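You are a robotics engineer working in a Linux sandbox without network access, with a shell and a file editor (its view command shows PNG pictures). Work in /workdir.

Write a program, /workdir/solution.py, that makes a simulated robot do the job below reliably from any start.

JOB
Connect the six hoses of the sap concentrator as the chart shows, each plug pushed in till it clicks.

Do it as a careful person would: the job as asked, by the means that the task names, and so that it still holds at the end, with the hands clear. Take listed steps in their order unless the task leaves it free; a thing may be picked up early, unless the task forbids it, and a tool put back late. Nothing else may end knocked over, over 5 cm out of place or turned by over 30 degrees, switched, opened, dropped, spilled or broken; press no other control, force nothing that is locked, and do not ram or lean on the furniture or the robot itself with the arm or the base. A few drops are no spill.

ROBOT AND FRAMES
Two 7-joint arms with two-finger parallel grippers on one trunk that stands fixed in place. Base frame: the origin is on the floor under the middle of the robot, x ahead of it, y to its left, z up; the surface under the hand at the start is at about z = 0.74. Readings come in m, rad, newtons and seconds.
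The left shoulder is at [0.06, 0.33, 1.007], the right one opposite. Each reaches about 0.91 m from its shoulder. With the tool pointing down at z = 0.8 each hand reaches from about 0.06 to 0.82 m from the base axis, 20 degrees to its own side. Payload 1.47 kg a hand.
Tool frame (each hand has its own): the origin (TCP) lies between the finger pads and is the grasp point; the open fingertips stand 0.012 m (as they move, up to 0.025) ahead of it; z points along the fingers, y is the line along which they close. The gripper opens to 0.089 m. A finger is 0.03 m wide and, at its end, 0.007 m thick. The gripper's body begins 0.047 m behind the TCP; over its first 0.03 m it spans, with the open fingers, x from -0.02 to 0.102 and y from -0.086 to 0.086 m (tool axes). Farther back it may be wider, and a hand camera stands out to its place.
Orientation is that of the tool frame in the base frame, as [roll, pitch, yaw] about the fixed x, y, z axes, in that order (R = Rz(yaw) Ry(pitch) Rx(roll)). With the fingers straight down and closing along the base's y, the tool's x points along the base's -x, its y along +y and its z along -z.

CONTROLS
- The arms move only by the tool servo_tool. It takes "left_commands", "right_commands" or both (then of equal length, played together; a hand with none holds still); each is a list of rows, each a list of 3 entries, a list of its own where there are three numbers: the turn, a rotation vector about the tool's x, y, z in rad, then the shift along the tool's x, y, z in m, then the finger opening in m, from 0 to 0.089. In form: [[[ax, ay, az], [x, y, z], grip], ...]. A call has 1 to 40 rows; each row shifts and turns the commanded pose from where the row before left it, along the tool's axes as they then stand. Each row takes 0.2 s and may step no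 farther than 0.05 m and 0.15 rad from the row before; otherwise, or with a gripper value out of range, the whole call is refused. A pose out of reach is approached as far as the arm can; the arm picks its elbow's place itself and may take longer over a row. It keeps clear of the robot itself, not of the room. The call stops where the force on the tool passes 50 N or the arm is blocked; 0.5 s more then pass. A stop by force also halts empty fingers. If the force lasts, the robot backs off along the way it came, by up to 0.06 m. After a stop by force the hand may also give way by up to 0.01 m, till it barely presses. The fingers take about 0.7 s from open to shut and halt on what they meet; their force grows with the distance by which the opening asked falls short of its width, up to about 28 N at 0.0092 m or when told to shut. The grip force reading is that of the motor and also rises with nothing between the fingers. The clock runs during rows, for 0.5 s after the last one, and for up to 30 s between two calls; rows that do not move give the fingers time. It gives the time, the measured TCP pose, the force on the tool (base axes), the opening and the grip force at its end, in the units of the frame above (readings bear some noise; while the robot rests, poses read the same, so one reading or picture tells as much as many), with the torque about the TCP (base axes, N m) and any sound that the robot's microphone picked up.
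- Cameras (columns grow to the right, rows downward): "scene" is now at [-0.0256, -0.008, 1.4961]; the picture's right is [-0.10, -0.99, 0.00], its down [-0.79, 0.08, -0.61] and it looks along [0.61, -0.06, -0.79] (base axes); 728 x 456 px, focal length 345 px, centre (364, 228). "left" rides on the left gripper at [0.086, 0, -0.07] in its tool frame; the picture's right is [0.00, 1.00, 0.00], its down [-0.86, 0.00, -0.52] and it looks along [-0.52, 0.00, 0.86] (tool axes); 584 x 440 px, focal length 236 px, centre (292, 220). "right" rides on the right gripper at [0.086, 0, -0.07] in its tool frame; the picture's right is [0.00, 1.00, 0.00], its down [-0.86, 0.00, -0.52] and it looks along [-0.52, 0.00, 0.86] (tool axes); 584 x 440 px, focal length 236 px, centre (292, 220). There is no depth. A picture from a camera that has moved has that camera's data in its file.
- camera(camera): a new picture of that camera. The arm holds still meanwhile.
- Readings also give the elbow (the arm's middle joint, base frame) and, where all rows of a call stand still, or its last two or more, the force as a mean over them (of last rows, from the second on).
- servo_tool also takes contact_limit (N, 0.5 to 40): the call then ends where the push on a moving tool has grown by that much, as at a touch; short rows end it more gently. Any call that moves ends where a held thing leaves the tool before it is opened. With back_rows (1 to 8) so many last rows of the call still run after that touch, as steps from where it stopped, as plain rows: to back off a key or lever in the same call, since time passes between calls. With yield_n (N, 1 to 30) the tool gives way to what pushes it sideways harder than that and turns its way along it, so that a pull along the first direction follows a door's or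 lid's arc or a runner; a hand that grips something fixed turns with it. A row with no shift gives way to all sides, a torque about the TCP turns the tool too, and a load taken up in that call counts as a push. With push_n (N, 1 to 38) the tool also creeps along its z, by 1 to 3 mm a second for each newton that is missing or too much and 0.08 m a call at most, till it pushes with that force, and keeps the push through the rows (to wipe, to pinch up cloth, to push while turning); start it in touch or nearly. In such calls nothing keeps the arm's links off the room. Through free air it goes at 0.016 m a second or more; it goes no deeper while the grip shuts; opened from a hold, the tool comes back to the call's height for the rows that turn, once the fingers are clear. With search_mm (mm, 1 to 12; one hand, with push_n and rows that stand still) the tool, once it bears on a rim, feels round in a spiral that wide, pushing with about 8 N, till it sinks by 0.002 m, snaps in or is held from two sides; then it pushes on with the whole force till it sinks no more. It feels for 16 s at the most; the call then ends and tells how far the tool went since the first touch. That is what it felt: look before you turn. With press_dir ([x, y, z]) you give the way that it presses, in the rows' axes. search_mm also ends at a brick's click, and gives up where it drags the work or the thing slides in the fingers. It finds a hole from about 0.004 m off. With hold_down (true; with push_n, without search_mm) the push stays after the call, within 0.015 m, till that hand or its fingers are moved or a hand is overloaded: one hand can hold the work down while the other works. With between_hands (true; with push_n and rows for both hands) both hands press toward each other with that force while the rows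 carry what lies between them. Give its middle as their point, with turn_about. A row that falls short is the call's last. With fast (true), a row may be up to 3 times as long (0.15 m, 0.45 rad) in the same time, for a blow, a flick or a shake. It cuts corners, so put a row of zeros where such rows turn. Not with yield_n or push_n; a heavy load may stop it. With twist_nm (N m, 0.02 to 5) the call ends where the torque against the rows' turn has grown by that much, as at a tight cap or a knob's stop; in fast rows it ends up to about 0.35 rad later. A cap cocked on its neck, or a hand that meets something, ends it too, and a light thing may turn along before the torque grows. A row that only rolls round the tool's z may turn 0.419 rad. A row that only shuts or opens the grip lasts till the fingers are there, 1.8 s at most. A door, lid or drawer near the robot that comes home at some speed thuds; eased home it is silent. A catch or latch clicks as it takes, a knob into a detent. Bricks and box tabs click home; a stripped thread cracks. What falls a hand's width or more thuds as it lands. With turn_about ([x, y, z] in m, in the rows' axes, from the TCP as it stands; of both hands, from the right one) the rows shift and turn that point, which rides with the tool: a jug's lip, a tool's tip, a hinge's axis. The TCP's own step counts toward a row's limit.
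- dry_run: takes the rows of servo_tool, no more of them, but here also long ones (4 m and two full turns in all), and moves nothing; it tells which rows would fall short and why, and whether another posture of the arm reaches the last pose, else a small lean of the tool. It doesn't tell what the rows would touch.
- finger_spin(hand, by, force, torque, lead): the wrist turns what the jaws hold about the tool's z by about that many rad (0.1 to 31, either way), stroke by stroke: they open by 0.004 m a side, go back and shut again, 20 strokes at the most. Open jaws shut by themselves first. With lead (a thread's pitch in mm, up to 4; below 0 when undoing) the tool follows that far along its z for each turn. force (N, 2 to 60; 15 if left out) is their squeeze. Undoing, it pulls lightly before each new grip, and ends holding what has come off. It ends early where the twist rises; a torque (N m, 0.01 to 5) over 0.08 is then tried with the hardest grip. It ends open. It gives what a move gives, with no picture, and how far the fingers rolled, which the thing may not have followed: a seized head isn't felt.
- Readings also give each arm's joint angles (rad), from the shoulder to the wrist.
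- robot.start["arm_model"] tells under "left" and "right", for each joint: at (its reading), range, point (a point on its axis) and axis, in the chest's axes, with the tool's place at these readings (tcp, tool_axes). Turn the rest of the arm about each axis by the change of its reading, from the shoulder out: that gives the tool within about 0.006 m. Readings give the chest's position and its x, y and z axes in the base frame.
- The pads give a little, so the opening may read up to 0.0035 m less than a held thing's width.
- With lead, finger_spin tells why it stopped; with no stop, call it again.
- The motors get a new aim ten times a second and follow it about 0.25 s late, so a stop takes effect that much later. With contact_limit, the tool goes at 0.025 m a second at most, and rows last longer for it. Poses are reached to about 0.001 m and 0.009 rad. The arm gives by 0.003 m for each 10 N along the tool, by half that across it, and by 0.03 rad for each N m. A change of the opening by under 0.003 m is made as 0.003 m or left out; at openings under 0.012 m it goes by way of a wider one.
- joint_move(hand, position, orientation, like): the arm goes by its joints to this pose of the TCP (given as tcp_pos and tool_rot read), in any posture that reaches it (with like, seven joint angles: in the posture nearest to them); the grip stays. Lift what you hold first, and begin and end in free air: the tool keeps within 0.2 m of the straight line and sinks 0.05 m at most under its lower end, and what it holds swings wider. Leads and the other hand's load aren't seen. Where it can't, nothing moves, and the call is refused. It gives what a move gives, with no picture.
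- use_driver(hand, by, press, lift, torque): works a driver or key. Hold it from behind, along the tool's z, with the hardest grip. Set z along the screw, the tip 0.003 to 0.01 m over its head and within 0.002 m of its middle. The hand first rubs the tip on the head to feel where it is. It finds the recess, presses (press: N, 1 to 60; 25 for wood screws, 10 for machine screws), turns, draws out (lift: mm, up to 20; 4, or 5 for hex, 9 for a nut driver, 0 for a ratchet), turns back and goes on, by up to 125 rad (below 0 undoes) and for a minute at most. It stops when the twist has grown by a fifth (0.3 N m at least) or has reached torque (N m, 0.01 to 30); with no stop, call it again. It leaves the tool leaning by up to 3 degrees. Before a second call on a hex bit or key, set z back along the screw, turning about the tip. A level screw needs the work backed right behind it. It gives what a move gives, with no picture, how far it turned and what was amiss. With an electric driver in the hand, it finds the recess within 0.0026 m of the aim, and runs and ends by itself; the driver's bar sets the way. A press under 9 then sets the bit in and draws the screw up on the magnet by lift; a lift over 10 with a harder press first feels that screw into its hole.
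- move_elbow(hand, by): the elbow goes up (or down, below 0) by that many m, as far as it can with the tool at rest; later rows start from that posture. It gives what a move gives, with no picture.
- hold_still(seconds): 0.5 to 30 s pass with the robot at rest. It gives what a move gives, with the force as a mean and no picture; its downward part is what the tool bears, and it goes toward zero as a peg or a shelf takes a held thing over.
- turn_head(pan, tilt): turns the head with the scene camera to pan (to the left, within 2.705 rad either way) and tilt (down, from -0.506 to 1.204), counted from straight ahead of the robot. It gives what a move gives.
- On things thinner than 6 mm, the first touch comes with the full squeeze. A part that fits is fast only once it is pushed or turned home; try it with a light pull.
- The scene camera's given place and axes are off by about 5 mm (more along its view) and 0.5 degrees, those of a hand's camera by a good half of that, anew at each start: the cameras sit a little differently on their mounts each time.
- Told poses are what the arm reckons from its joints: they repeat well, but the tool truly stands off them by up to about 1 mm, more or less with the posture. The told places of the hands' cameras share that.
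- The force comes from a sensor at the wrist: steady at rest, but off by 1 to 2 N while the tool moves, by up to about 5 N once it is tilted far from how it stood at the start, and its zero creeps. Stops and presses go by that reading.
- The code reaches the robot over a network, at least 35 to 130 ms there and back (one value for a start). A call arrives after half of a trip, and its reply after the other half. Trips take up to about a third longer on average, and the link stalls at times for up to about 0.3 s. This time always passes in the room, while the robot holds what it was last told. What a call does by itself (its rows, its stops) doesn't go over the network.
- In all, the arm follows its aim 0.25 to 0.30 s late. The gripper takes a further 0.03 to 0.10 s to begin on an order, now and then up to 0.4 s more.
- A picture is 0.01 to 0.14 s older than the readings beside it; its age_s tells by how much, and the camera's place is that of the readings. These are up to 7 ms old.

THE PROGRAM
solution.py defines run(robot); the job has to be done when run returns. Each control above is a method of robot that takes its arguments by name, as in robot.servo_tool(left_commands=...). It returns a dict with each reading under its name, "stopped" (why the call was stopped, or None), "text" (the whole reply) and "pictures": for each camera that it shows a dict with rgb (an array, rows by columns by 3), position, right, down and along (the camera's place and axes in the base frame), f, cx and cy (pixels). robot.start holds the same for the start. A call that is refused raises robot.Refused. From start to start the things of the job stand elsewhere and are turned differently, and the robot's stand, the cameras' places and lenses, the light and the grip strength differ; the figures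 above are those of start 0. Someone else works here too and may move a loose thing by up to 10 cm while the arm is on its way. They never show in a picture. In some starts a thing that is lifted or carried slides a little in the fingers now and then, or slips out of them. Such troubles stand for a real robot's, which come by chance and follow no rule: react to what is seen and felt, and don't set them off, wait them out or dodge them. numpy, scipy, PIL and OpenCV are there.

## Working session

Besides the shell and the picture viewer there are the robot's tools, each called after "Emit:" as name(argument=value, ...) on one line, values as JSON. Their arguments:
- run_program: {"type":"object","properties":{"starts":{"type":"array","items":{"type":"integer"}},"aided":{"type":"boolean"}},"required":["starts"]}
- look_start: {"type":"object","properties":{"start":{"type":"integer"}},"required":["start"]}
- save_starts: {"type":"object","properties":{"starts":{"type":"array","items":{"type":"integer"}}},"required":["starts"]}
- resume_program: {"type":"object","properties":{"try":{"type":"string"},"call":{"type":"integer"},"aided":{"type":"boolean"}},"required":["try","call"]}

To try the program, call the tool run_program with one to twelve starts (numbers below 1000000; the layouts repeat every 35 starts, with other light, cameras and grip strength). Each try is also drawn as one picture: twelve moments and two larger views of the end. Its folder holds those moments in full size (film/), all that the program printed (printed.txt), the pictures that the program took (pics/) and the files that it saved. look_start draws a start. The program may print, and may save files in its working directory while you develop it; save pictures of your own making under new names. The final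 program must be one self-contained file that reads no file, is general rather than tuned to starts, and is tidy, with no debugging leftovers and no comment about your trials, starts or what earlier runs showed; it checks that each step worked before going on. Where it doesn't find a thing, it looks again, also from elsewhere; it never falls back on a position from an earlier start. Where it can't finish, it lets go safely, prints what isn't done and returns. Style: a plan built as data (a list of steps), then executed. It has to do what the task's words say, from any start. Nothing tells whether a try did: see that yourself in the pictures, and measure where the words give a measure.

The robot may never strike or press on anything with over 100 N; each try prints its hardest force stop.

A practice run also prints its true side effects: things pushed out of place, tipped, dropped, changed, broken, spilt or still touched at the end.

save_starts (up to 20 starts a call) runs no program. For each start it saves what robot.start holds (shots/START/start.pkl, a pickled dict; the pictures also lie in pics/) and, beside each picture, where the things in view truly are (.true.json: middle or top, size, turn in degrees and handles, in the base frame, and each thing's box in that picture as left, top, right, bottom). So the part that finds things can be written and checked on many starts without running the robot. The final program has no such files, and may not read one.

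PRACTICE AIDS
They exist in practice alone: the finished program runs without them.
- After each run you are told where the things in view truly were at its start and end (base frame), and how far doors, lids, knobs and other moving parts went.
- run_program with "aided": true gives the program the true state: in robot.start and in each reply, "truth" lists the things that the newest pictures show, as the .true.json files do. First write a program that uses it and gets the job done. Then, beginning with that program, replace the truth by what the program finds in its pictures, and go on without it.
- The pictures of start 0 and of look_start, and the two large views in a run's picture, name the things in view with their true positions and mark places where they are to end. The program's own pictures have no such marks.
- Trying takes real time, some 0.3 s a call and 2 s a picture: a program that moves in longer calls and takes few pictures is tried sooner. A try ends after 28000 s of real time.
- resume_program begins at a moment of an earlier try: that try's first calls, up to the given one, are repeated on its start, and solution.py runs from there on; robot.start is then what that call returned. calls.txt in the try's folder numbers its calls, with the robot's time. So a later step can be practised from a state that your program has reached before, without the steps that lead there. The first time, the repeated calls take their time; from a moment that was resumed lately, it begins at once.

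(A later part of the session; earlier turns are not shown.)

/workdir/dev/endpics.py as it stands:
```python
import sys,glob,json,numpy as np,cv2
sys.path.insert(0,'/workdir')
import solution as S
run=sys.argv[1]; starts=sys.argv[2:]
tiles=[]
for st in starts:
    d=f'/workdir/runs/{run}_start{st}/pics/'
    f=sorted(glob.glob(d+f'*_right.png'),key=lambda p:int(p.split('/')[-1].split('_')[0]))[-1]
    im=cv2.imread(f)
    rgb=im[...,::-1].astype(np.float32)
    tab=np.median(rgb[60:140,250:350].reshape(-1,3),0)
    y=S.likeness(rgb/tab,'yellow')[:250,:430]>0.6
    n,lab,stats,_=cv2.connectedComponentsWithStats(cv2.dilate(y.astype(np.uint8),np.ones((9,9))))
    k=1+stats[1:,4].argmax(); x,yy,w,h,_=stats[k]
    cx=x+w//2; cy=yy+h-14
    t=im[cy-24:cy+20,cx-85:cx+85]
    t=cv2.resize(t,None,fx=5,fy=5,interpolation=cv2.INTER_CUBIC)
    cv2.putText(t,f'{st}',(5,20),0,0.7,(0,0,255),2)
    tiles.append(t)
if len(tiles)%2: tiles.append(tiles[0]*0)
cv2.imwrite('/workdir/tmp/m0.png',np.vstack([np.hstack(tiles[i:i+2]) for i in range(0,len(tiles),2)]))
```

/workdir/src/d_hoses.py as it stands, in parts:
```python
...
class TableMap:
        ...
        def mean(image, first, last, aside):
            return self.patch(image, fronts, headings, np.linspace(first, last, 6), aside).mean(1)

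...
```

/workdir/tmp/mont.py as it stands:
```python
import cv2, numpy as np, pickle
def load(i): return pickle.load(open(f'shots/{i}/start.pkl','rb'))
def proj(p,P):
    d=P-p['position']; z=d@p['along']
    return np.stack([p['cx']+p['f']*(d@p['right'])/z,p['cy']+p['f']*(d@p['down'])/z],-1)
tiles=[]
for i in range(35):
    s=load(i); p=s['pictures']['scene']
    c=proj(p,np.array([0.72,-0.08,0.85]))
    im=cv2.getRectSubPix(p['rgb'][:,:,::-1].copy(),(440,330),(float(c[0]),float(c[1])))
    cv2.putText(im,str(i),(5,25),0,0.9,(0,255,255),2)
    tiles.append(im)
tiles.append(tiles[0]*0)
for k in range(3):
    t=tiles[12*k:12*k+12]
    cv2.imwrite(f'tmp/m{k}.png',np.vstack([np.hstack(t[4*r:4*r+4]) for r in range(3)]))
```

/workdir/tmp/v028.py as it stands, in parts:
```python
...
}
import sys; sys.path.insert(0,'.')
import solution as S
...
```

View /workdir/tmp/m0.png

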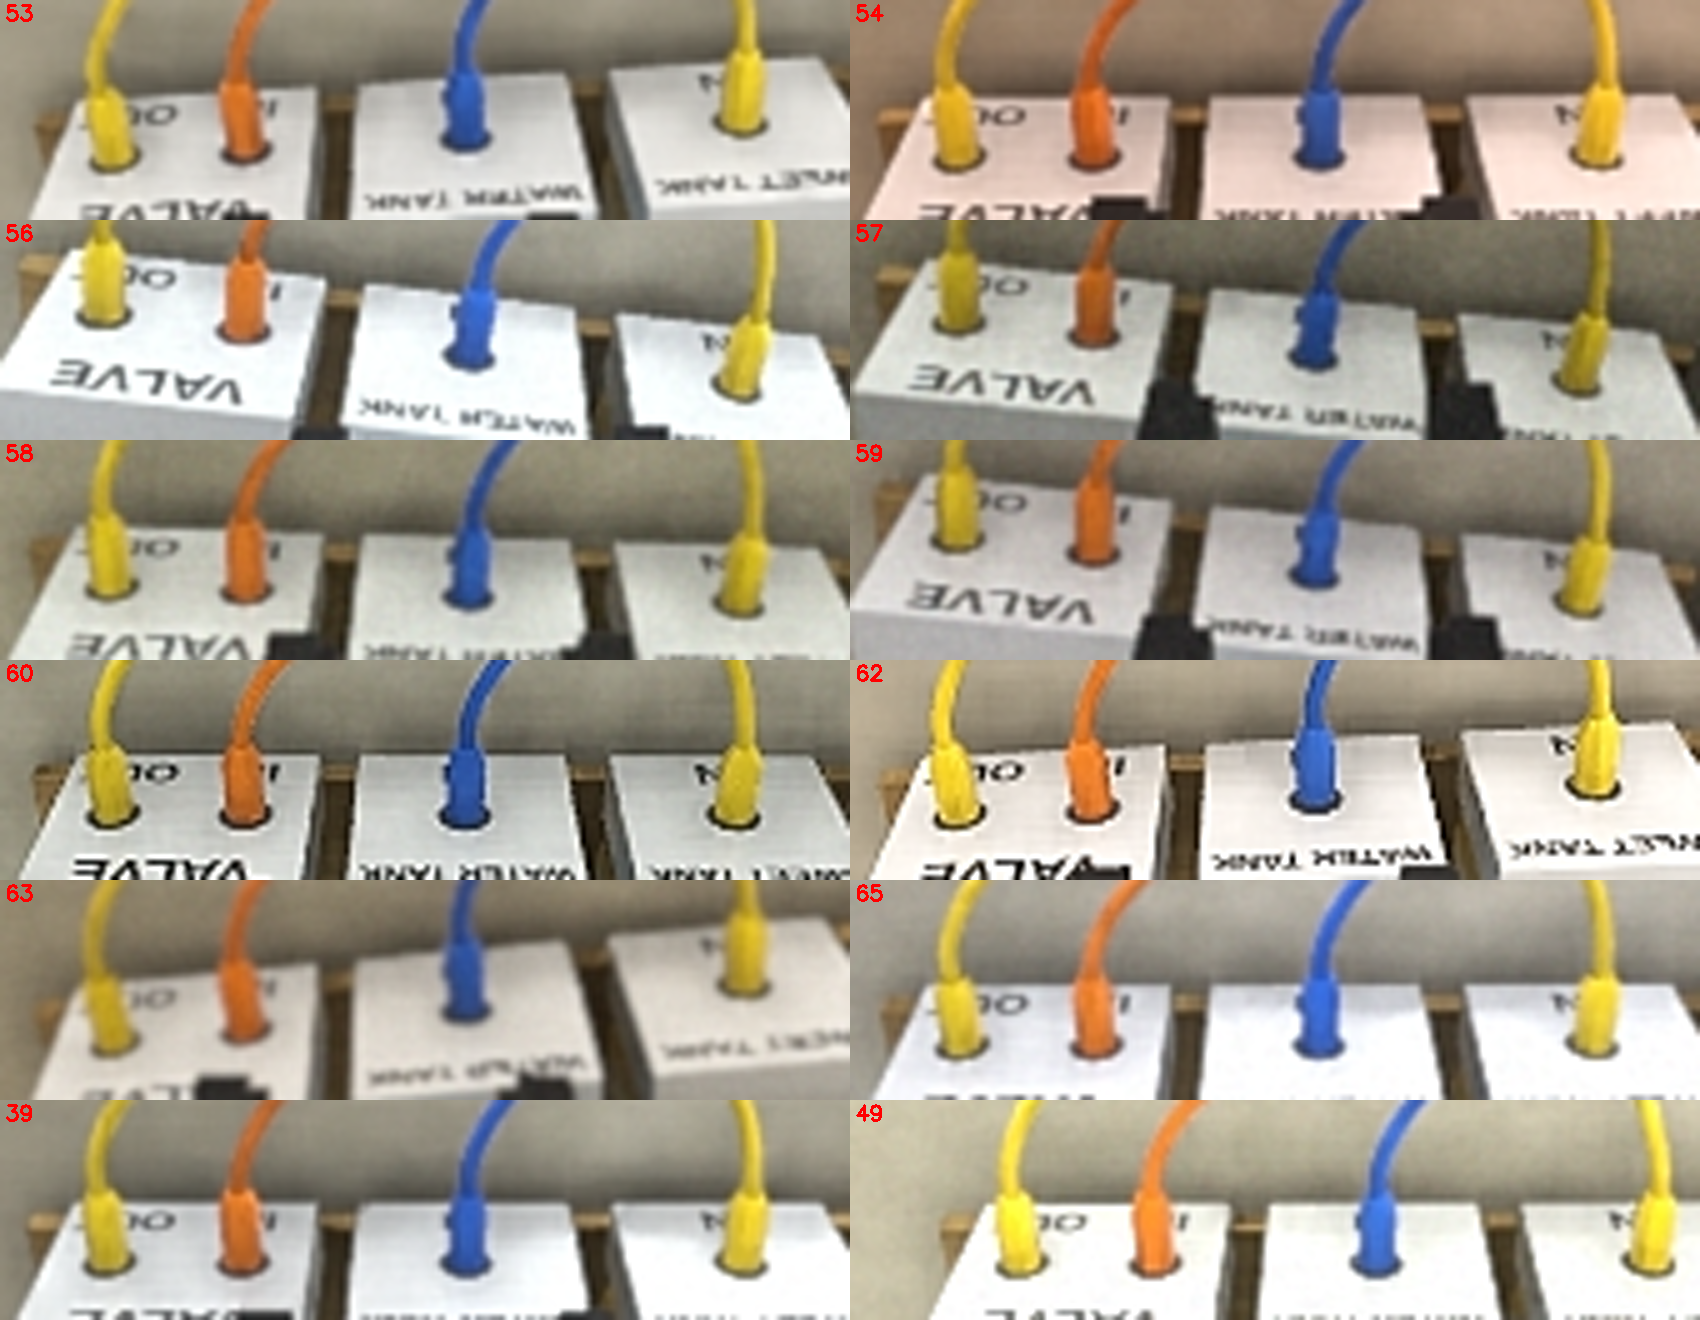

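```bash
cd /workdir && cat > tmp/ch.py <<'EOF'
import cv2,numpy as np,glob
tiles=[]
for st in range(35):
    im=cv2.imread(glob.glob(f'shots/{st}/pics/*scene.png')[0])
    g=im.astype(np.float32)
    # chart: many dark/bright edges in the top of the picture
    e=np.abs(cv2.Laplacian(g.mean(2),cv2.CV_32F))*(cv2.blur(g.mean(2),(9,9))>120)
    b=cv2.blur(e,(130,100))[:110]
    y,x=np.unravel_index(b.argmax(),b.shape)
    x=int(np.clip(x,90,728-90)); y=int(max(y,65))
    t=cv2.resize(im[y-65:y+65,x-90:x+90],None,fx=1.55,fy=1.55,interpolation=cv2.INTER_CUBIC)
    cv2.putText(t,str(st),(2,14),0,0.5,(0,0,255),2); tiles.append(t)
cv2.imwrite('tmp/m1.png',np.vstack([np.hstack(tiles[i:i+7]) for i in range(0,35,7)]))
EOF
python tmp/ch.py
```

```text
(no output)
```

View /workdir/tmp/m1.png

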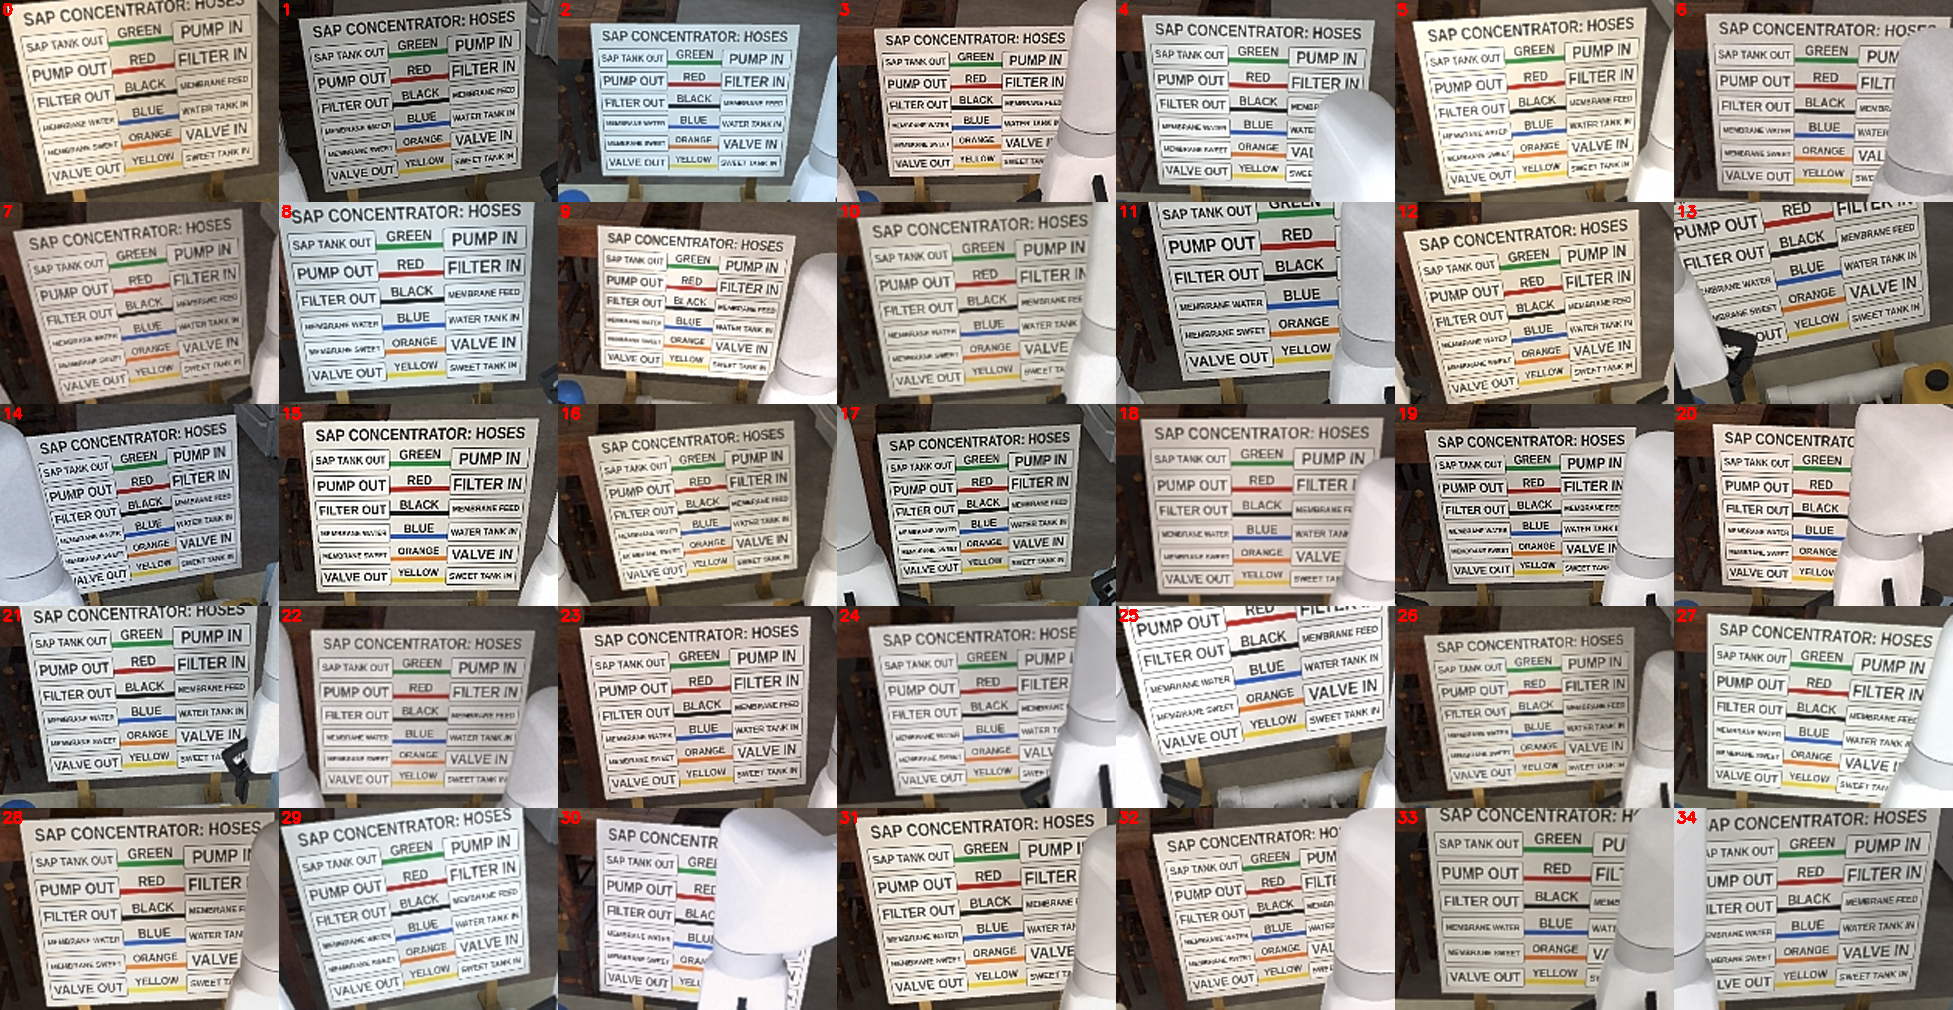

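Emit:
run_program(starts=[70,75,78,79,80,85,87,96,99,76,72,81])

```text
start 70: the program ran to its end; ended at 907 s after 399 calls; force stops 0; side effects: none; picture: runs/029_start70/film.png
truly, at the start (base frame, m): green hose middle [0.541, 0.151, 0.744]; green hose plug middle [0.514, 0.338, 0.747], turned 10.0 degrees; green hose plug middle [0.569, -0.035, 0.747], turned 9.0 degrees; red hose middle [0.617, -0.334, 0.744]; red hose plug middle [0.6, -0.147, 0.747], turned 7.0 degrees; red hose plug middle [0.634, -0.522, 0.747], turned 7.0 degrees; black hose middle [0.372, 0.117, 0.744]; black hose plug middle [0.369, 0.305, 0.747], turned 2.0 degrees; black hose plug middle [0.375, -0.072, 0.747], turned 2.0 degrees; blue hose middle [0.434, -0.328, 0.744]; blue hose plug middle [0.43, -0.14, 0.747], turned 3.0 degrees; blue hose plug middle [0.439, -0.517, 0.747], turned 3.0 degrees; orange hose middle [0.519, 0.032, 0.744]; orange hose plug middle [0.487, 0.218, 0.747], turned 12.0 degrees; orange hose plug middle [0.551, -0.154, 0.747], turned 12.0 degrees; yellow hose middle [0.546, -0.224, 0.744]
truly, at the end (base frame, m): green hose middle [0.52, 0.157, 0.782]; green hose plug middle [0.585, 0.288, 0.796], turned -24.0 degrees; green hose plug middle [0.614, 0.055, 0.796], turned -91.0 degrees; red hose middle [0.521, 0.09, 0.776]; red hose plug middle [0.598, 0.184, 0.796], turned -75.0 degrees; red hose plug middle [0.622, 0.005, 0.796], turned -113.0 degrees; black hose middle [0.53, 0.018, 0.783]; black hose plug middle [0.605, 0.134, 0.796], turned -8.0 degrees; black hose plug middle [0.631, -0.064, 0.796], turned 173.0 degrees; blue hose middle [0.572, -0.24, 0.787]; blue hose plug middle [0.668, -0.352, 0.796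], turned -2.0 degrees; blue hose plug middle [0.636, -0.114, 0.796], turned -146.0 degrees; orange hose middle [0.593, -0.309, 0.787]; orange hose plug middle [0.679, -0.434, 0.796], turned 97.0 degrees; orange hose plug middle [0.644, -0.163, 0.796], turned -177.0 degrees; yellow hose middle [0.591, -0.375, 0.779]
All six hoses are connected.

start 75: the program ran to its end; ended at 972 s after 417 calls; force stops 0; side effects: none; picture: runs/029_start75/film.png
truly, at the start (base frame, m): green hose middle [0.345, 0.221, 0.744]; green hose plug middle [0.35, 0.41, 0.747], turned 0.0 degrees; green hose plug middle [0.341, 0.033, 0.747], turned 0.0 degrees; red hose middle [0.433, -0.228, 0.744]; red hose plug middle [0.367, -0.052, 0.747], turned 22.0 degrees; red hose plug middle [0.498, -0.405, 0.747], turned 22.0 degrees; black hose middle [0.246, 0.027, 0.744]; black hose plug middle [0.236, 0.215, 0.747], turned 4.0 degrees; black hose plug middle [0.257, -0.161, 0.747], turned 4.0 degrees; blue hose middle [0.375, -0.436, 0.744]; blue hose plug middle [0.429, -0.256, 0.747], turned -15.0 degrees; blue hose plug middle [0.32, -0.617, 0.747], turned -17.0 degrees; orange hose middle [0.477, 0.15, 0.744]; orange hose plug middle [0.447, 0.336, 0.747], turned 12.0 degrees; orange hose plug middle [0.507, -0.036, 0.747], turned 11.0 degrees; yellow hose middle [0.339, -0.239, 0.745]
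truly, at the end (base frame, m): green hose middle [0.423, 0.163, 0.781]; green hose plug middle [0.497, 0.289, 0.796], turned -50.0 degrees; green hose plug middle [0.511, 0.055, 0.796], turned -88.0 degrees; red hose middle [0.417, 0.096, 0.779]; red hose plug middle [0.503, 0.184, 0.796], turned -25.0 degrees; red hose plug middle [0.514, 0.005, 0.796], turned -159.0 degrees; black hose middle [0.423, 0.025, 0.783]; black hose plug middle [0.517, -0.065, 0.796], turned 74.0 degrees; black hose plug middle [0.506, 0.134, 0.796], turned -107.0 degrees; blue hose middle [0.448, -0.236, 0.785]; blue hose plug middle [0.521, -0.115, 0.796], turned -79.0 degrees; blue hose plug middle [0.536, -0.354, 0.796], turned -135.0 degrees; orange hose middle [0.463, -0.307, 0.791]; orange hose plug middle [0.541, -0.437, 0.796], turned 9.0 degrees; orange hose plug middle [0.524, -0.165, 0.796], turned -105.0 degrees; yellow hose middle [0.456, -0.372, 0.78]
All six hoses are connected.

start 78: the program ran to its end; ended at 858 s after 357 calls; force stops 0; side effects: none; picture: runs/029_start78/film.png
truly, at the start (base frame, m): green hose middle [0.5, 0.042, 0.747]; green hose plug middle [0.475, 0.229, 0.747], turned 2.0 degrees; green hose plug middle [0.515, -0.146, 0.747], turned 0.0 degrees; red hose middle [0.438, -0.481, 0.746]; red hose plug middle [0.413, -0.295, 0.747], turned -115.0 degrees; red hose plug middle [0.464, -0.668, 0.747], turned 7.0 degrees; black hose middle [0.53, 0.16, 0.744]; black hose plug middle [0.516, 0.348, 0.747], turned 6.0 degrees; black hose plug middle [0.544, -0.028, 0.747], turned 10.0 degrees; blue hose middle [0.327, -0.285, 0.744]; blue hose plug middle [0.336, -0.097, 0.747], turned -1.0 degrees; blue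 hose plug middle [0.318, -0.474, 0.747], turned -2.0 degrees; orange hose middle [0.501, 0.054, 0.747]; orange hose plug middle [0.519, 0.233, 0.748], turned -7.0 degrees; orange hose plug middle [0.456, -0.125, 0.747], turned -21.0 degrees; yellow hose middle [0.39, -0.482, 0.744]
truly, at the end (base frame, m): green hose middle [0.547, 0.079, 0.78]; green hose plug middle [0.648, 0.184, 0.796], turned -62.0 degrees; green hose plug middle [0.604, -0.047, 0.796], turned -137.0 degrees; red hose middle [0.524, 0.016, 0.779]; red hose plug middle [0.594, -0.096, 0.796], turned 61.0 degrees; red hose plug middle [0.629, 0.081, 0.796], turned 92.0 degrees; black hose middle [0.512, -0.054, 0.782]; black hose plug middle [0.619, 0.032, 0.796], turned -48.0 degrees; black hose plug middle [0.582, -0.165, 0.796], turned -105.0 degrees; blue hose middle [0.473, -0.313, 0.783]; blue hose plug middle [0.528, -0.45, 0.796], turned -65.0 degrees; blue hose plug middle [0.573, -0.214, 0.796], turned -147.0 degrees; orange hose middle [0.469, -0.386, 0.79]; orange hose plug middle [0.512, -0.531, 0.796], turned 25.0 degrees; orange hose plug middle [0.563, -0.263, 0.796], turned 148.0 degrees; yellow hose middle [0.448, -0.446, 0.776]
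All six hoses are connected.

start 79: the program ran to its end; ended at 890 s after 391 calls; force stops 0; side effects: none; picture: runs/029_start79/film.png
truly, at the start (base frame, m): green hose middle [0.654, 0.316, 0.746]; green hose plug middle [0.577, 0.146, 0.747], turned -23.0 degrees; red hose middle [0.552, -0.293, 0.744]; red hose plug middle [0.571, -0.106, 0.747], turned -4.0 degrees; red hose plug middle [0.533, -0.481, 0.747], turned -4.0 degrees; black hose middle [0.564, 0.174, 0.744]; black hose plug middle [0.553, 0.363, 0.747], turned 4.0 degrees; black hose plug middle [0.575, -0.014, 0.747], turned 4.0 degrees; blue hose middle [0.377, -0.315, 0.744]; blue hose plug middle [0.378, -0.127, 0.747], turned 1.0 degrees; blue hose plug middle [0.376, -0.504, 0.747], turned 1.0 degrees; orange hose middle [0.632, 0.286, 0.744]; orange hose plug middle [0.647, 0.475, 0.747], turned 3.0 degrees; orange hose plug middle [0.62, 0.097, 0.747], turned -1.0 degrees; yellow hose middle [0.49, -0.181, 0.744]; yellow hose plug middle [0.482, 0.007, 0.747], turned 6.0 degrees
truly, at the end (base frame, m): green hose middle [0.598, 0.213, 0.782]; green hose plug middle [0.697, 0.321, 0.796], turned -98.0 degrees; green hose plug middle [0.66, 0.089, 0.796], turned 136.0 degrees; red hose middle [0.575, 0.137, 0.782]; red hose plug middle [0.68, 0.217, 0.796], turned -99.0 degrees; red hose plug middle [0.652, 0.039, 0.796], turned -98.0 degrees; black hose middle [0.567, 0.078, 0.786]; black hose plug middle [0.672, 0.168, 0.796], turned -38.0 degrees; black hose plug middle [0.641, -0.03, 0.796], turned -175.0 degrees; blue hose middle [0.537, -0.181, 0.78]; blue hose plug middle [0.595, -0.316, 0.796], turned 14.0 degrees; blue hose plug middle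 [0.633, -0.079, 0.796], turned -134.0 degrees; orange hose middle [0.534, -0.254, 0.79]; orange hose plug middle [0.624, -0.128, 0.796], turned -83.0 degrees; orange hose plug middle [0.582, -0.398, 0.796], turned -167.0 degrees; yellow hose middle [0.514, -0.314, 0.781]
All six hoses are connected.

start 80: the program ran to its end; ended at 1001 s after 409 calls; force stops 0; side effects: none; picture: runs/029_start80/film.png
truly, at the start (base frame, m): green hose middle [0.584, 0.172, 0.746]; green hose plug middle [0.583, 0.361, 0.747], turned 2.0 degrees; green hose plug middle [0.587, -0.016, 0.747], turned -88.0 degrees; red hose middle [0.503, -0.488, 0.744]; red hose plug middle [0.514, -0.3, 0.747], turned 1.0 degrees; red hose plug middle [0.499, -0.677, 0.747], turned 6.0 degrees; black hose middle [0.424, 0.166, 0.744]; black hose plug middle [0.491, 0.342, 0.747], turned -20.0 degrees; black hose plug middle [0.356, -0.01, 0.747], turned -20.0 degrees; blue hose middle [0.278, -0.401, 0.744]; blue hose plug middle [0.295, -0.214, 0.747], turned -3.0 degrees; blue hose plug middle [0.262, -0.589, 0.747], turned -4.0 degrees; orange hose middle [0.539, -0.046, 0.744]; orange hose plug middle [0.605, 0.131, 0.747], turned 85.0 degrees; orange hose plug middle [0.474, -0.223, 0.747], turned -18.0 degrees; yellow hose middle [0.405, -0.316, 0.744]
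truly, at the end (base frame, m): green hose middle [0.531, 0.1, 0.78]; green hose plug middle [0.631, 0.205, 0.796], turned -70.0 degrees; green hose plug middle [0.59, -0.026, 0.796], turned -101.0 degrees; red hose middle [0.508, 0.034, 0.781]; red hose plug middle [0.582, -0.075, 0.796], turned 68.0 degrees; red hose plug middle [0.613, 0.102, 0.796], turned 81.0 degrees; black hose middle [0.499, -0.035, 0.781]; black hose plug middle [0.604, 0.053, 0.796], turned -74.0 degrees; black hose plug middle [0.57, -0.144, 0.796], turned -103.0 degrees; blue hose middle [0.462, -0.294, 0.787]; blue hose plug middle [0.52, -0.43, 0.796], turned 8.0 degrees; blue hose plug middle [0.561, -0.194, 0.796], turned -113.0 degrees; orange hose middle [0.461, -0.367, 0.786]; orange hose plug middle [0.505, -0.512, 0.796], turned -12.0 degrees; orange hose plug middle [0.552, -0.243, 0.796], turned 132.0 degrees; yellow hose middle [0.44, -0.427, 0.777]
All six hoses are connected.

start 85: the program ran to its end; ended at 933 s after 375 calls; force stops 0; side effects: none; picture: runs/029_start85/film.png
truly, at the start (base frame, m): green hose middle [0.474, -0.048, 0.746]; green hose plug middle [0.445, 0.138, 0.747], turned -77.0 degrees; green hose plug middle [0.495, -0.236, 0.747], turned 135.0 degrees; red hose middle [0.46, -0.341, 0.744]; red hose plug middle [0.557, -0.179, 0.747], turned -19.0 degrees; red hose plug middle [0.365, -0.504, 0.747], turned -26.0 degrees; black hose middle [0.485, 0.173, 0.744]; black hose plug middle [0.512, 0.359, 0.747], turned -7.0 degrees; black hose plug middle [0.458, -0.014, 0.747], turned 29.0 degrees; blue hose middle [0.283, -0.486, 0.744]; blue hose plug middle [0.323, -0.302, 0.747], turned -11.0 degrees;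 blue hose plug middle [0.242, -0.67, 0.747], turned -11.0 degrees; orange hose middle [0.541, 0.036, 0.747]; orange hose plug middle [0.64, 0.195, 0.747], turned 156.0 degrees; orange hose plug middle [0.423, -0.111, 0.747], turned -42.0 degrees; yellow hose middle [0.451, -0.538, 0.744]
truly, at the end (base frame, m): green hose middle [0.546, 0.045, 0.783]; green hose plug middle [0.654, 0.143, 0.796], turned -56.0 degrees; green hose plug middle [0.598, -0.085, 0.796], turned -114.0 degrees; red hose middle [0.522, -0.018, 0.776]; red hose plug middle [0.586, -0.133, 0.796], turned 51.0 degrees; red hose plug middle [0.629, 0.041, 0.796], turned -130.0 degrees; black hose middle [0.506, -0.087, 0.784]; black hose plug middle [0.617, -0.007, 0.796], turned -80.0 degrees; black hose plug middle [0.569, -0.201, 0.796], turned -120.0 degrees; blue hose middle [0.452, -0.343, 0.784]; blue hose plug middle [0.499, -0.483, 0.796], turned 29.0 degrees; blue hose plug middle [0.557, -0.25, 0.796], turned -114.0 degrees; orange hose middle [0.444, -0.415, 0.79]; orange hose plug middle [0.479, -0.563, 0.796], turned 75.0 degrees; orange hose plug middle [0.545, -0.298, 0.796], turned 77.0 degrees; yellow hose middle [0.42, -0.474, 0.777]
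All six hoses are connected.

start 87: the program ran to its end; ended at 1029 s after 458 calls; force stops 0; side effects: none; picture: runs/029_start87/film.png
truly, at the start (base frame, m): green hose middle [0.547, 0.109, 0.744]; green hose plug middle [0.547, 0.297, 0.747], turned 1.0 degrees; green hose plug middle [0.548, -0.08, 0.747], turned 1.0 degrees; red hose middle [0.49, -0.601, 0.744]; red hose plug middle [0.459, -0.417, 0.747], turned 180.0 degrees; red hose plug middle [0.539, -0.783, 0.747], turned 16.0 degrees; black hose middle [0.398, 0.053, 0.744]; black hose plug middle [0.441, 0.237, 0.747], turned -12.0 degrees; black hose plug middle [0.355, -0.13, 0.747], turned -12.0 degrees; blue hose middle [0.364, -0.544, 0.744]; blue hose plug middle [0.329, -0.359, 0.747], turned 13.0 degrees; blue hose plug middle [0.4, -0.729, 0.747], turned 12.0 degrees; orange hose middle [0.489, 0.018, 0.744]; orange hose plug middle [0.51, 0.206, 0.747], turned -4.0 degrees; orange hose plug middle [0.469, -0.169, 0.747], turned -4.0 degrees; yellow hose middle [0.45, -0.461, 0.744]
truly, at the end (base frame, m): green hose middle [0.504, 0.047, 0.781]; green hose plug middle [0.571, -0.075, 0.796], turned -27.0 degrees; green hose plug middle [0.598, 0.158, 0.796], turned 90.0 degrees; red hose middle [0.486, -0.018, 0.779]; red hose plug middle [0.565, -0.125, 0.796], turned 51.0 degrees; red hose plug middle [0.586, 0.054, 0.796], turned 100.0 degrees; black hose middle [0.48, -0.09, 0.783]; black hose plug middle [0.58, 0.004, 0.796], turned -36.0 degrees; black hose plug middle [0.557, -0.194, 0.796], turned -118.0 degrees; blue hose middle [0.458, -0.35, 0.787]; blue hose plug middle [0.523, -0.482, 0.796], turned -9.0 degrees; blue hose plug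 middle [0.551, -0.244, 0.796], turned -122.0 degrees; orange hose middle [0.462, -0.423, 0.787]; orange hose plug middle [0.546, -0.294, 0.796], turned -32.0 degrees; orange hose plug middle [0.514, -0.565, 0.796], turned 121.0 degrees; yellow hose middle [0.443, -0.486, 0.778]
All six hoses are connected.

start 96: the program ran to its end; ended at 948 s after 389 calls; force stops 0; side effects: none; picture: runs/029_start96/film.png
truly, at the start (base frame, m): green hose middle [0.604, 0.064, 0.744]; green hose plug middle [0.624, 0.252, 0.747], turned -1.0 degrees; green hose plug middle [0.593, -0.124, 0.747], turned 3.0 degrees; red hose middle [0.533, -0.339, 0.744]; red hose plug middle [0.55, -0.154, 0.747], turned 8.0 degrees; red hose plug middle [0.458, -0.505, 0.747], turned -34.0 degrees; black hose middle [0.557, 0.285, 0.744]; black hose plug middle [0.534, 0.473, 0.747], turned 8.0 degrees; black hose plug middle [0.58, 0.098, 0.747], turned 8.0 degrees; blue hose middle [0.454, -0.236, 0.744]; blue hose plug middle [0.454, -0.048, 0.747], turned 2.0 degrees; blue hose plug middle [0.456, -0.425, 0.747], turned 2.0 degrees; orange hose middle [0.641, 0.172, 0.744]; orange hose plug middle [0.652, 0.36, 0.747], turned 5.0 degrees; orange hose plug middle [0.622, -0.016, 0.747], turned -2.0 degrees; yellow hose middle [0.596, -0.405, 0.744]
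truly, at the end (base frame, m): green hose middle [0.587, 0.189, 0.784]; green hose plug middle [0.666, 0.312, 0.796], turned -4.0 degrees; green hose plug middle [0.671, 0.077, 0.796], turned 102.0 degrees; red hose middle [0.578, 0.122, 0.783]; red hose plug middle [0.668, 0.207, 0.796], turned 19.0 degrees; red hose plug middle [0.671, 0.027, 0.796], turned -107.0 degrees; black hose middle [0.584, 0.05, 0.778]; black hose plug middle [0.673, -0.043, 0.796], turned -71.0 degrees; black hose plug middle [0.669, 0.157, 0.796], turned 143.0 degrees; blue hose middle [0.596, -0.21, 0.784]; blue hose plug middle [0.678, -0.333, 0.796], turned 30.0 degrees; blue hose plug middle [0.674, -0.093, 0.796], turned -98.0 degrees; orange hose middle [0.607, -0.282, 0.79]; orange hose plug middle [0.68, -0.416, 0.796], turned -11.0 degrees; orange hose plug middle [0.675, -0.143, 0.796], turned -96.0 degrees; yellow hose middle [0.599, -0.346, 0.779]
All six hoses are connected.

start 99: the program ran to its end; ended at 994 s after 443 calls; force stops 0; side effects: none; picture: runs/029_start99/film.png
truly, at the start (base frame, m): green hose middle [0.487, 0.228, 0.745]; green hose plug middle [0.435, 0.409, 0.747], turned 18.0 degrees; green hose plug middle [0.549, 0.051, 0.747], turned -67.0 degrees; red hose middle [0.398, -0.258, 0.745]; red hose plug middle [0.387, -0.071, 0.747], turned 30.0 degrees; red hose plug middle [0.365, -0.441, 0.747], turned -105.0 degrees; black hose middle [0.407, 0.017, 0.744]; black hose plug middle [0.332, 0.19, 0.747], turned 26.0 degrees; black hose plug middle [0.481, -0.156, 0.747], turned 26.0 degrees; blue hose middle [0.378, -0.391, 0.744]; blue hose plug middle [0.335, -0.209, 0.747], turned 10.0 degrees; blue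 hose plug middle [0.425, -0.574, 0.747], turned 11.0 degrees; orange hose middle [0.525, 0.074, 0.745]; orange hose plug middle [0.469, 0.253, 0.747], turned -95.0 degrees; orange hose plug middle [0.571, -0.109, 0.747], turned 16.0 degrees; yellow hose middle [0.407, -0.289, 0.747]
truly, at the end (base frame, m): green hose middle [0.486, 0.128, 0.78]; green hose plug middle [0.554, 0.257, 0.796], turned -61.0 degrees; green hose plug middle [0.576, 0.023, 0.796], turned -127.0 degrees; red hose middle [0.48, 0.059, 0.782]; red hose plug middle [0.581, -0.027, 0.796], turned -73.0 degrees; red hose plug middle [0.564, 0.152, 0.796], turned 97.0 degrees; black hose middle [0.49, -0.01, 0.781]; black hose plug middle [0.568, 0.103, 0.796], turned -23.0 degrees; black hose plug middle [0.587, -0.096, 0.796], turned -123.0 degrees; blue hose middle [0.524, -0.269, 0.782]; blue hose plug middle [0.614, -0.385, 0.796], turned 21.0 degrees; blue hose plug middle [0.592, -0.146, 0.796], turned -153.0 degrees; orange hose middle [0.543, -0.339, 0.782]; orange hose plug middle [0.597, -0.196, 0.796], turned -84.0 degrees; orange hose plug middle [0.622, -0.468, 0.796], turned -85.0 degrees; yellow hose middle [0.534, -0.405, 0.786]
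red hose: the fingers closed on nothing or on something else
red hose: the fingers closed on nothing or on something else
All six hoses are connected.

start 76: the program ran to its end; ended at 885 s after 390 calls; force stops 0; side effects: none; picture: runs/029_start76/film.png
truly, at the start (base frame, m): green hose middle [0.445, 0.481, 0.749]; green hose plug middle [0.362, 0.651, 0.747], turned -155.0 degrees; green hose plug middle [0.533, 0.315, 0.747], turned 25.0 degrees; red hose middle [0.516, 0.004, 0.744]; red hose plug middle [0.505, 0.192, 0.747], turned 5.0 degrees; red hose plug middle [0.528, -0.184, 0.747], turned 5.0 degrees; black hose middle [0.31, 0.332, 0.744]; black hose plug middle [0.266, 0.515, 0.747], turned 15.0 degrees; black hose plug middle [0.354, 0.148, 0.747], turned 15.0 degrees; blue hose middle [0.438, -0.208, 0.744]; blue hose plug middle [0.37, -0.032, 0.747], turned 23.0 degrees; blue hose plug middle [0.506, -0.383, 0.747], turned 23.0 degrees; orange hose middle [0.506, 0.272, 0.744]; orange hose plug middle [0.453, 0.453, 0.747], turned 23.0 degrees; orange hose plug middle [0.561, 0.092, 0.747], turned 25.0 degrees; yellow hose middle [0.566, -0.182, 0.744]
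truly, at the end (base frame, m): green hose middle [0.461, 0.376, 0.781]; green hose plug middle [0.562, 0.279, 0.796], turned 101.0 degrees; green hose plug middle [0.516, 0.509, 0.796], turned 102.0 degrees; red hose middle [0.465, 0.307, 0.778]; red hose plug middle [0.537, 0.406, 0.796], turned -22.0 degrees; red hose plug middle [0.571, 0.23, 0.796], turned 127.0 degrees; black hose middle [0.48, 0.24, 0.782]; black hose plug middle [0.547, 0.357, 0.796], turned 100.0 degrees; black hose plug middle [0.585, 0.161, 0.796], turned 118.0 degrees; blue hose middle [0.539, -0.019, 0.788]; blue hose plug middle [0.596, 0.112, 0.796], turned -10.0 degrees; blue hose plug middle [0.642, -0.123, 0.796], turned -94.0 degrees; orange hose middle [0.565, -0.086, 0.788]; orange hose plug middle [0.606, 0.063, 0.796], turned -18.0 degrees; orange hose plug middle [0.659, -0.204, 0.796], turned -166.0 degrees; yellow hose middle [0.567, -0.151, 0.78]
All six hoses are connected.

start 72: the program ran to its end; ended at 970 s after 414 calls; force stops 0; side effects: none; picture: runs/029_start72/film.png
truly, at the start (base frame, m): green hose middle [0.487, 0.165, 0.744]; green hose plug middle [0.493, 0.354, 0.747], turned -1.0 degrees; green hose plug middle [0.481, -0.023, 0.747], turned -1.0 degrees; red hose middle [0.551, -0.44, 0.744]; red hose plug middle [0.556, -0.251, 0.747], turned 0.0 degrees; red hose plug middle [0.546, -0.628, 0.747], turned 0.0 degrees; black hose middle [0.443, 0.205, 0.744]; black hose plug middle [0.445, 0.393, 0.747], turned 0.0 degrees; black hose plug middle [0.44, 0.016, 0.747], turned 0.0 degrees; blue hose middle [0.373, -0.335, 0.744]; blue hose plug middle [0.393, -0.147, 0.747], turned -4.0 degrees; blue hose plug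 middle [0.353, -0.522, 0.747], turned -5.0 degrees; orange hose middle [0.57, 0.157, 0.744]; orange hose plug middle [0.554, 0.345, 0.747], turned 7.0 degrees; orange hose plug middle [0.588, -0.03, 0.747], turned 7.0 degrees; yellow hose middle [0.352, -0.223, 0.744]
truly, at the end (base frame, m): green hose middle [0.574, 0.15, 0.78]; green hose plug middle [0.669, 0.26, 0.796], turned 0.0 degrees; green hose plug middle [0.639, 0.027, 0.796], turned -101.0 degrees; red hose middle [0.555, 0.085, 0.779]; red hose plug middle [0.633, -0.022, 0.796], turned 62.0 degrees; red hose plug middle [0.655, 0.156, 0.796], turned 142.0 degrees; black hose middle [0.548, 0.014, 0.781]; black hose plug middle [0.649, 0.107, 0.796], turned -52.0 degrees; black hose plug middle [0.624, -0.092, 0.796], turned -100.0 degrees; blue hose middle [0.525, -0.247, 0.78]; blue hose plug middle [0.587, -0.379, 0.796], turned -39.0 degrees; blue hose plug middle [0.618, -0.142, 0.796], turned -107.0 degrees; orange hose middle [0.525, -0.32, 0.787]; orange hose plug middle [0.611, -0.191, 0.796], turned 47.0 degrees; orange hose plug middle [0.576, -0.462, 0.796], turned -101.0 degrees; yellow hose middle [0.506, -0.38, 0.784]
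All six hoses are connected.

start 81: the program ran to its end; ended at 908 s after 367 calls; force stops 0; side effects: none; picture: runs/029_start81/film.png
truly, at the start (base frame, m): green hose middle [0.471, 0.2, 0.744]; green hose plug middle [0.45, 0.388, 0.747], turned 7.0 degrees; green hose plug middle [0.491, 0.013, 0.747], turned 7.0 degrees; red hose middle [0.431, -0.245, 0.744]; red hose plug middle [0.497, -0.069, 0.747], turned -19.0 degrees; red hose plug middle [0.365, -0.422, 0.747], turned -19.0 degrees; black hose middle [0.362, 0.117, 0.744]; black hose plug middle [0.342, 0.304, 0.747], turned 7.0 degrees; black hose plug middle [0.383, -0.071, 0.747], turned 7.0 degrees; blue hose middle [0.341, -0.43, 0.744]; blue hose plug middle [0.371, -0.244, 0.747], turned -7.0 degrees; blue hose plug middle [0.312, -0.616, 0.747], turned -8.0 degrees; orange hose middle [0.403, 0.068, 0.744]; orange hose plug middle [0.385, 0.256, 0.747], turned 8.0 degrees; orange hose plug middle [0.421, -0.12, 0.747], turned 8.0 degrees; yellow hose middle [0.474, -0.346, 0.744]
truly, at the end (base frame, m): green hose middle [0.491, 0.15, 0.78]; green hose plug middle [0.586, 0.261, 0.796], turned 35.0 degrees; green hose plug middle [0.557, 0.028, 0.796], turned -133.0 degrees; red hose middle [0.471, 0.085, 0.782]; red hose plug middle [0.572, 0.157, 0.796], turned -15.0 degrees; red hose plug middle [0.551, -0.022, 0.796], turned -125.0 degrees; black hose middle [0.466, 0.014, 0.78]; black hose plug middle [0.567, 0.107, 0.796], turned -7.0 degrees; black hose plug middle [0.542, -0.091, 0.796], turned -158.0 degrees; blue hose middle [0.443, -0.246, 0.781]; blue hose plug middle [0.536, -0.141, 0.796], turned -78.0 degrees; blue hose plug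 middle [0.506, -0.379, 0.796], turned -129.0 degrees; orange hose middle [0.443, -0.319, 0.79]; orange hose plug middle [0.496, -0.461, 0.796], turned 16.0 degrees; orange hose plug middle [0.53, -0.19, 0.796], turned -107.0 degrees; yellow hose middle [0.425, -0.38, 0.782]
All six hoses are connected.
```

```bash
cd /workdir && cat > tmp/v029.py <<'EOF'
src=open('tmp/v028.py').read()
import numpy as np
ends={
70:dict(green=[(0.585,0.288),(0.614,0.055)],red=[(0.598,0.184),(0.622,0.005)],black=[(0.605,0.134),(0.631,-0.064)],blue=[(0.668,-0.352),(0.636,-0.114)],orange=[(0.679,-0.434),(0.644,-0.163)]),
75:dict(green=[(0.497,0.289),(0.511,0.055)],red=[(0.503,0.184),(0.514,0.005)],black=[(0.517,-0.065),(0.506,0.134)],blue=[(0.521,-0.115),(0.536,-0.354)],orange=[(0.541,-0.437),(0.524,-0.165)]),
78:dict(green=[(0.648,0.184),(0.604,-0.047)],red=[(0.594,-0.096),(0.629,0.081)],black=[(0.619,0.032),(0.582,-0.165)],blue=[(0.528,-0.45),(0.573,-0.214)],orange=[(0.512,-0.531),(0.563,-0.263)]),
79:dict(green=[(0.697,0.321),(0.66,0.089)],red=[(0.68,0.217),(0.652,0.039)],black=[(0.672,0.168),(0.641,-0.03)],blue=[(0.595,-0.316),(0.633,-0.079)],orange=[(0.624,-0.128),(0.582,-0.398)]),
80:dict(green=[(0.631,0.205),(0.59,-0.026)],red=[(0.582,-0.075),(0.613,0.102)],black=[(0.604,0.053),(0.57,-0.144)],blue=[(0.52,-0.43),(0.561,-0.194)],orange=[(0.505,-0.512),(0.552,-0.243)]),
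85:dict(green=[(0.654,0.143),(0.598,-0.085)],red=[(0.586,-0.133),(0.629,0.041)],black=[(0.617,-0.007),(0.569,-0.201)],blue=[(0.499,-0.483),(0.557,-0.25)],orange=[(0.479,-0.563),(0.545,-0.298)]),
87:dict(green=[(0.571,-0.075),(0.598,0.158)],red=[(0.565,-0.125),(0.586,0.054)],black=[(0.58,0.004),(0.557,-0.194)],blue=[(0.523,-0.482),(0.551,-0.244)],orange=[(0.546,-0.294),(0.514,-0.565)]),
96:dict(green=[(0.666,0.312),(0.671,0.077)],red=[(0.668,0.207),(0.671,0.027)],black=[(0.673,-0.043),(0.669,0.157)],blue=[(0.678,-0.333),(0.674,-0.093)],orange=[(0.68,-0.416),(0.675,-0.143)]),
99:dict(green=[(0.554,0.257),(0.576,0.023)],red=[(0.581,-0.027),(0.564,0.152)],black=[(0.568,0.103),(0.587,-0.096)],blue=[(0.614,-0.385),(0.592,-0.146)],orange=[(0.597,-0.196),(0.622,-0.468)]),
76:dict(green=[(0.562,0.279),(0.516,0.509)],red=[(0.537,0.406),(0.571,0.23)],black=[(0.547,0.357),(0.585,0.161)],blue=[(0.596,0.112),(0.642,-0.123)],orange=[(0.606,0.063),(0.659,-0.204)]),
72:dict(green=[(0.669,0.26),(0.639,0.027)],red=[(0.633,-0.022),(0.655,0.156)],black=[(0.649,0.107),(0.624,-0.092)],blue=[(0.587,-0.379),(0.618,-0.142)],orange=[(0.611,-0.191),(0.576,-0.462)]),
81:dict(green=[(0.586,0.261),(0.557,0.028)],red=[(0.572,0.157),(0.551,-0.022)],black=[(0.567,0.107),(0.542,-0.091)],blue=[(0.536,-0.141),(0.506,-0.379)],orange=[(0.496,-0.461),(0.53,-0.19)]),
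}
exec(src[src.index('import sys;'):])
EOF
python tmp/v029.py; python dev/endpics.py 029 70 75 78 79 80 85 87 96 99 76 72 81; ls runs/029_start99/pics/*.png | wc -l; ls runs/029_start99/pics/*.png | sed 's/.*\///' | tr '\n' ' '; cat dev/mont.py
```

```text
70 scale 1.0003 depth spread mm [ 0.4 -1.  -0.2  0.5  0.3  0.5 -1.  -0.1  0.5  0.2] along max 0.3
75 scale 0.9988 depth spread mm [ 0.4  0.2  0.   0.2 -0.  -1.1 -0.1  0.3 -0.2  0.3] along max 0.4
78 scale 1.0002 depth spread mm [-0.  -0.2  0.5 -0.8 -0.2  0.2  0.5  0.3 -0.2 -0.3] along max 0.3
79 scale 0.9999 depth spread mm [ 0.2  0.3 -0.2  0.3 -0.3  0.3  0.2  0.1 -1.   0.2] along max 0.4
80 scale 1.0003 depth spread mm [ 0.1 -0.4  0.2  0.2 -0.2  0.3  0.   0.4 -0.4 -0.2] along max 0.4
85 scale 0.9995 depth spread mm [-0.3  0.2  0.   0.1 -0.1  0.   0.2 -0.1  0.1 -0.2] along max 0.4
87 scale 0.9997 depth spread mm [-0.1  0.1  0.1 -0.1 -0.1 -0.  -0.2 -0.5  0.6  0.2] along max 0.4
96 scale 1.0002 depth spread mm [-0.1  0.4 -0.1 -0.5 -0.   0.2  0.2 -0.4  0.3  0.1] along max 0.0
99 scale 0.9999 depth spread mm [-0.   0.   0.1  0.3 -0.5 -0.2  0.1 -0.3  0.5 -0.1] along max 0.5
76 scale 0.9990 depth spread mm [-0.1 -0.1  0.3 -0.9  0.5 -0.7  0.5 -0.5  0.7  0.3] along max 0.4
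72 scale 0.9998 depth spread mm [ 0.1 -0.  -0.5  0.3 -0.3  0.2  0.6 -0.  -0.1 -0.4] along max 0.5
81 scale 0.9995 depth spread mm [ 0.2  0.1 -0.9  0.3  0.3 -0.1  0.1 -0.3  0.2 -0.1] along max 0.4
77
000_left.png 000_right.png 000_scene.png 008_scene.png 010_left.png 013_right.png 015_left.png 016_right.png 020_left.png 021_right.png 024_left.png 025_right.png 031_left.png 032_right.png 049_left.png 050_right.png 055_left.png 057_left.png 083_left.png 084_right.png 089_right.png 092_right.png 113_left.png 114_right.png 119_right.png 121_right.png 146_left.png 147_right.png 152_right.png 154_right.png 173_left.png 174_right.png 178_right.png 180_right.png 202_left.png 203_right.png 207_right.png 209_right.png 230_left.png 231_right.png 235_left.png 237_left.png 256_left.png 257_right.png 261_right.png 263_right.png 288_left.png 289_right.png 293_right.png 295_right.png 317_left.png 318_right.png 323_right.png 325_right.png 346_left.png 347_right.png 351_right.png 353_right.png 373_left.png 374_right.png 379_left.png 381_left.png 403_left.png 404_right.png 408_left.png 422_left.png 423_right.png 427_left.png 438_left.png 439_right.png 443_left.png 461_left.png 462_right.png 466_left.png 468_left.png 489_left.png 490_right.png import sys, cv2, numpy as np
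def mont(ims, out, cols=3, scale=1.0, labels=None):
    ims=[cv2.resize(i,None,fx=scale,fy=scale,interpolation=cv2.INTER_AREA if scale<1 else cv2.INTER_CUBIC) if scale!=1 else i.copy() for i in ims]
    H=max(i.shape[0] for i in ims); W=max(i.shape[1] for i in ims)
    rows=(len(ims)+cols-1)//cols
    o=np.zeros((rows*H,cols*W,3),np.uint8)
    for k,i in enumerate(ims):
        if labels: cv2.putText(i,str(labels[k]),(3,14),0,0.5,(0,255,255),1,cv2.LINE_AA)
        o[k//cols*H:k//cols*H+i.shape[0],k%cols*W:k%cols*W+i.shape[1]]=i
    cv2.imwrite(out,o)
if __name__=='__main__':
    out,cols,scale=sys.argv[1],int(sys.argv[2]),float(sys.argv[3])
    fs=sys.argv[4:]
    mont([cv2.imread(f) for f in fs],out,cols,scale,[f.split('/')[-1] for f in fs])
```

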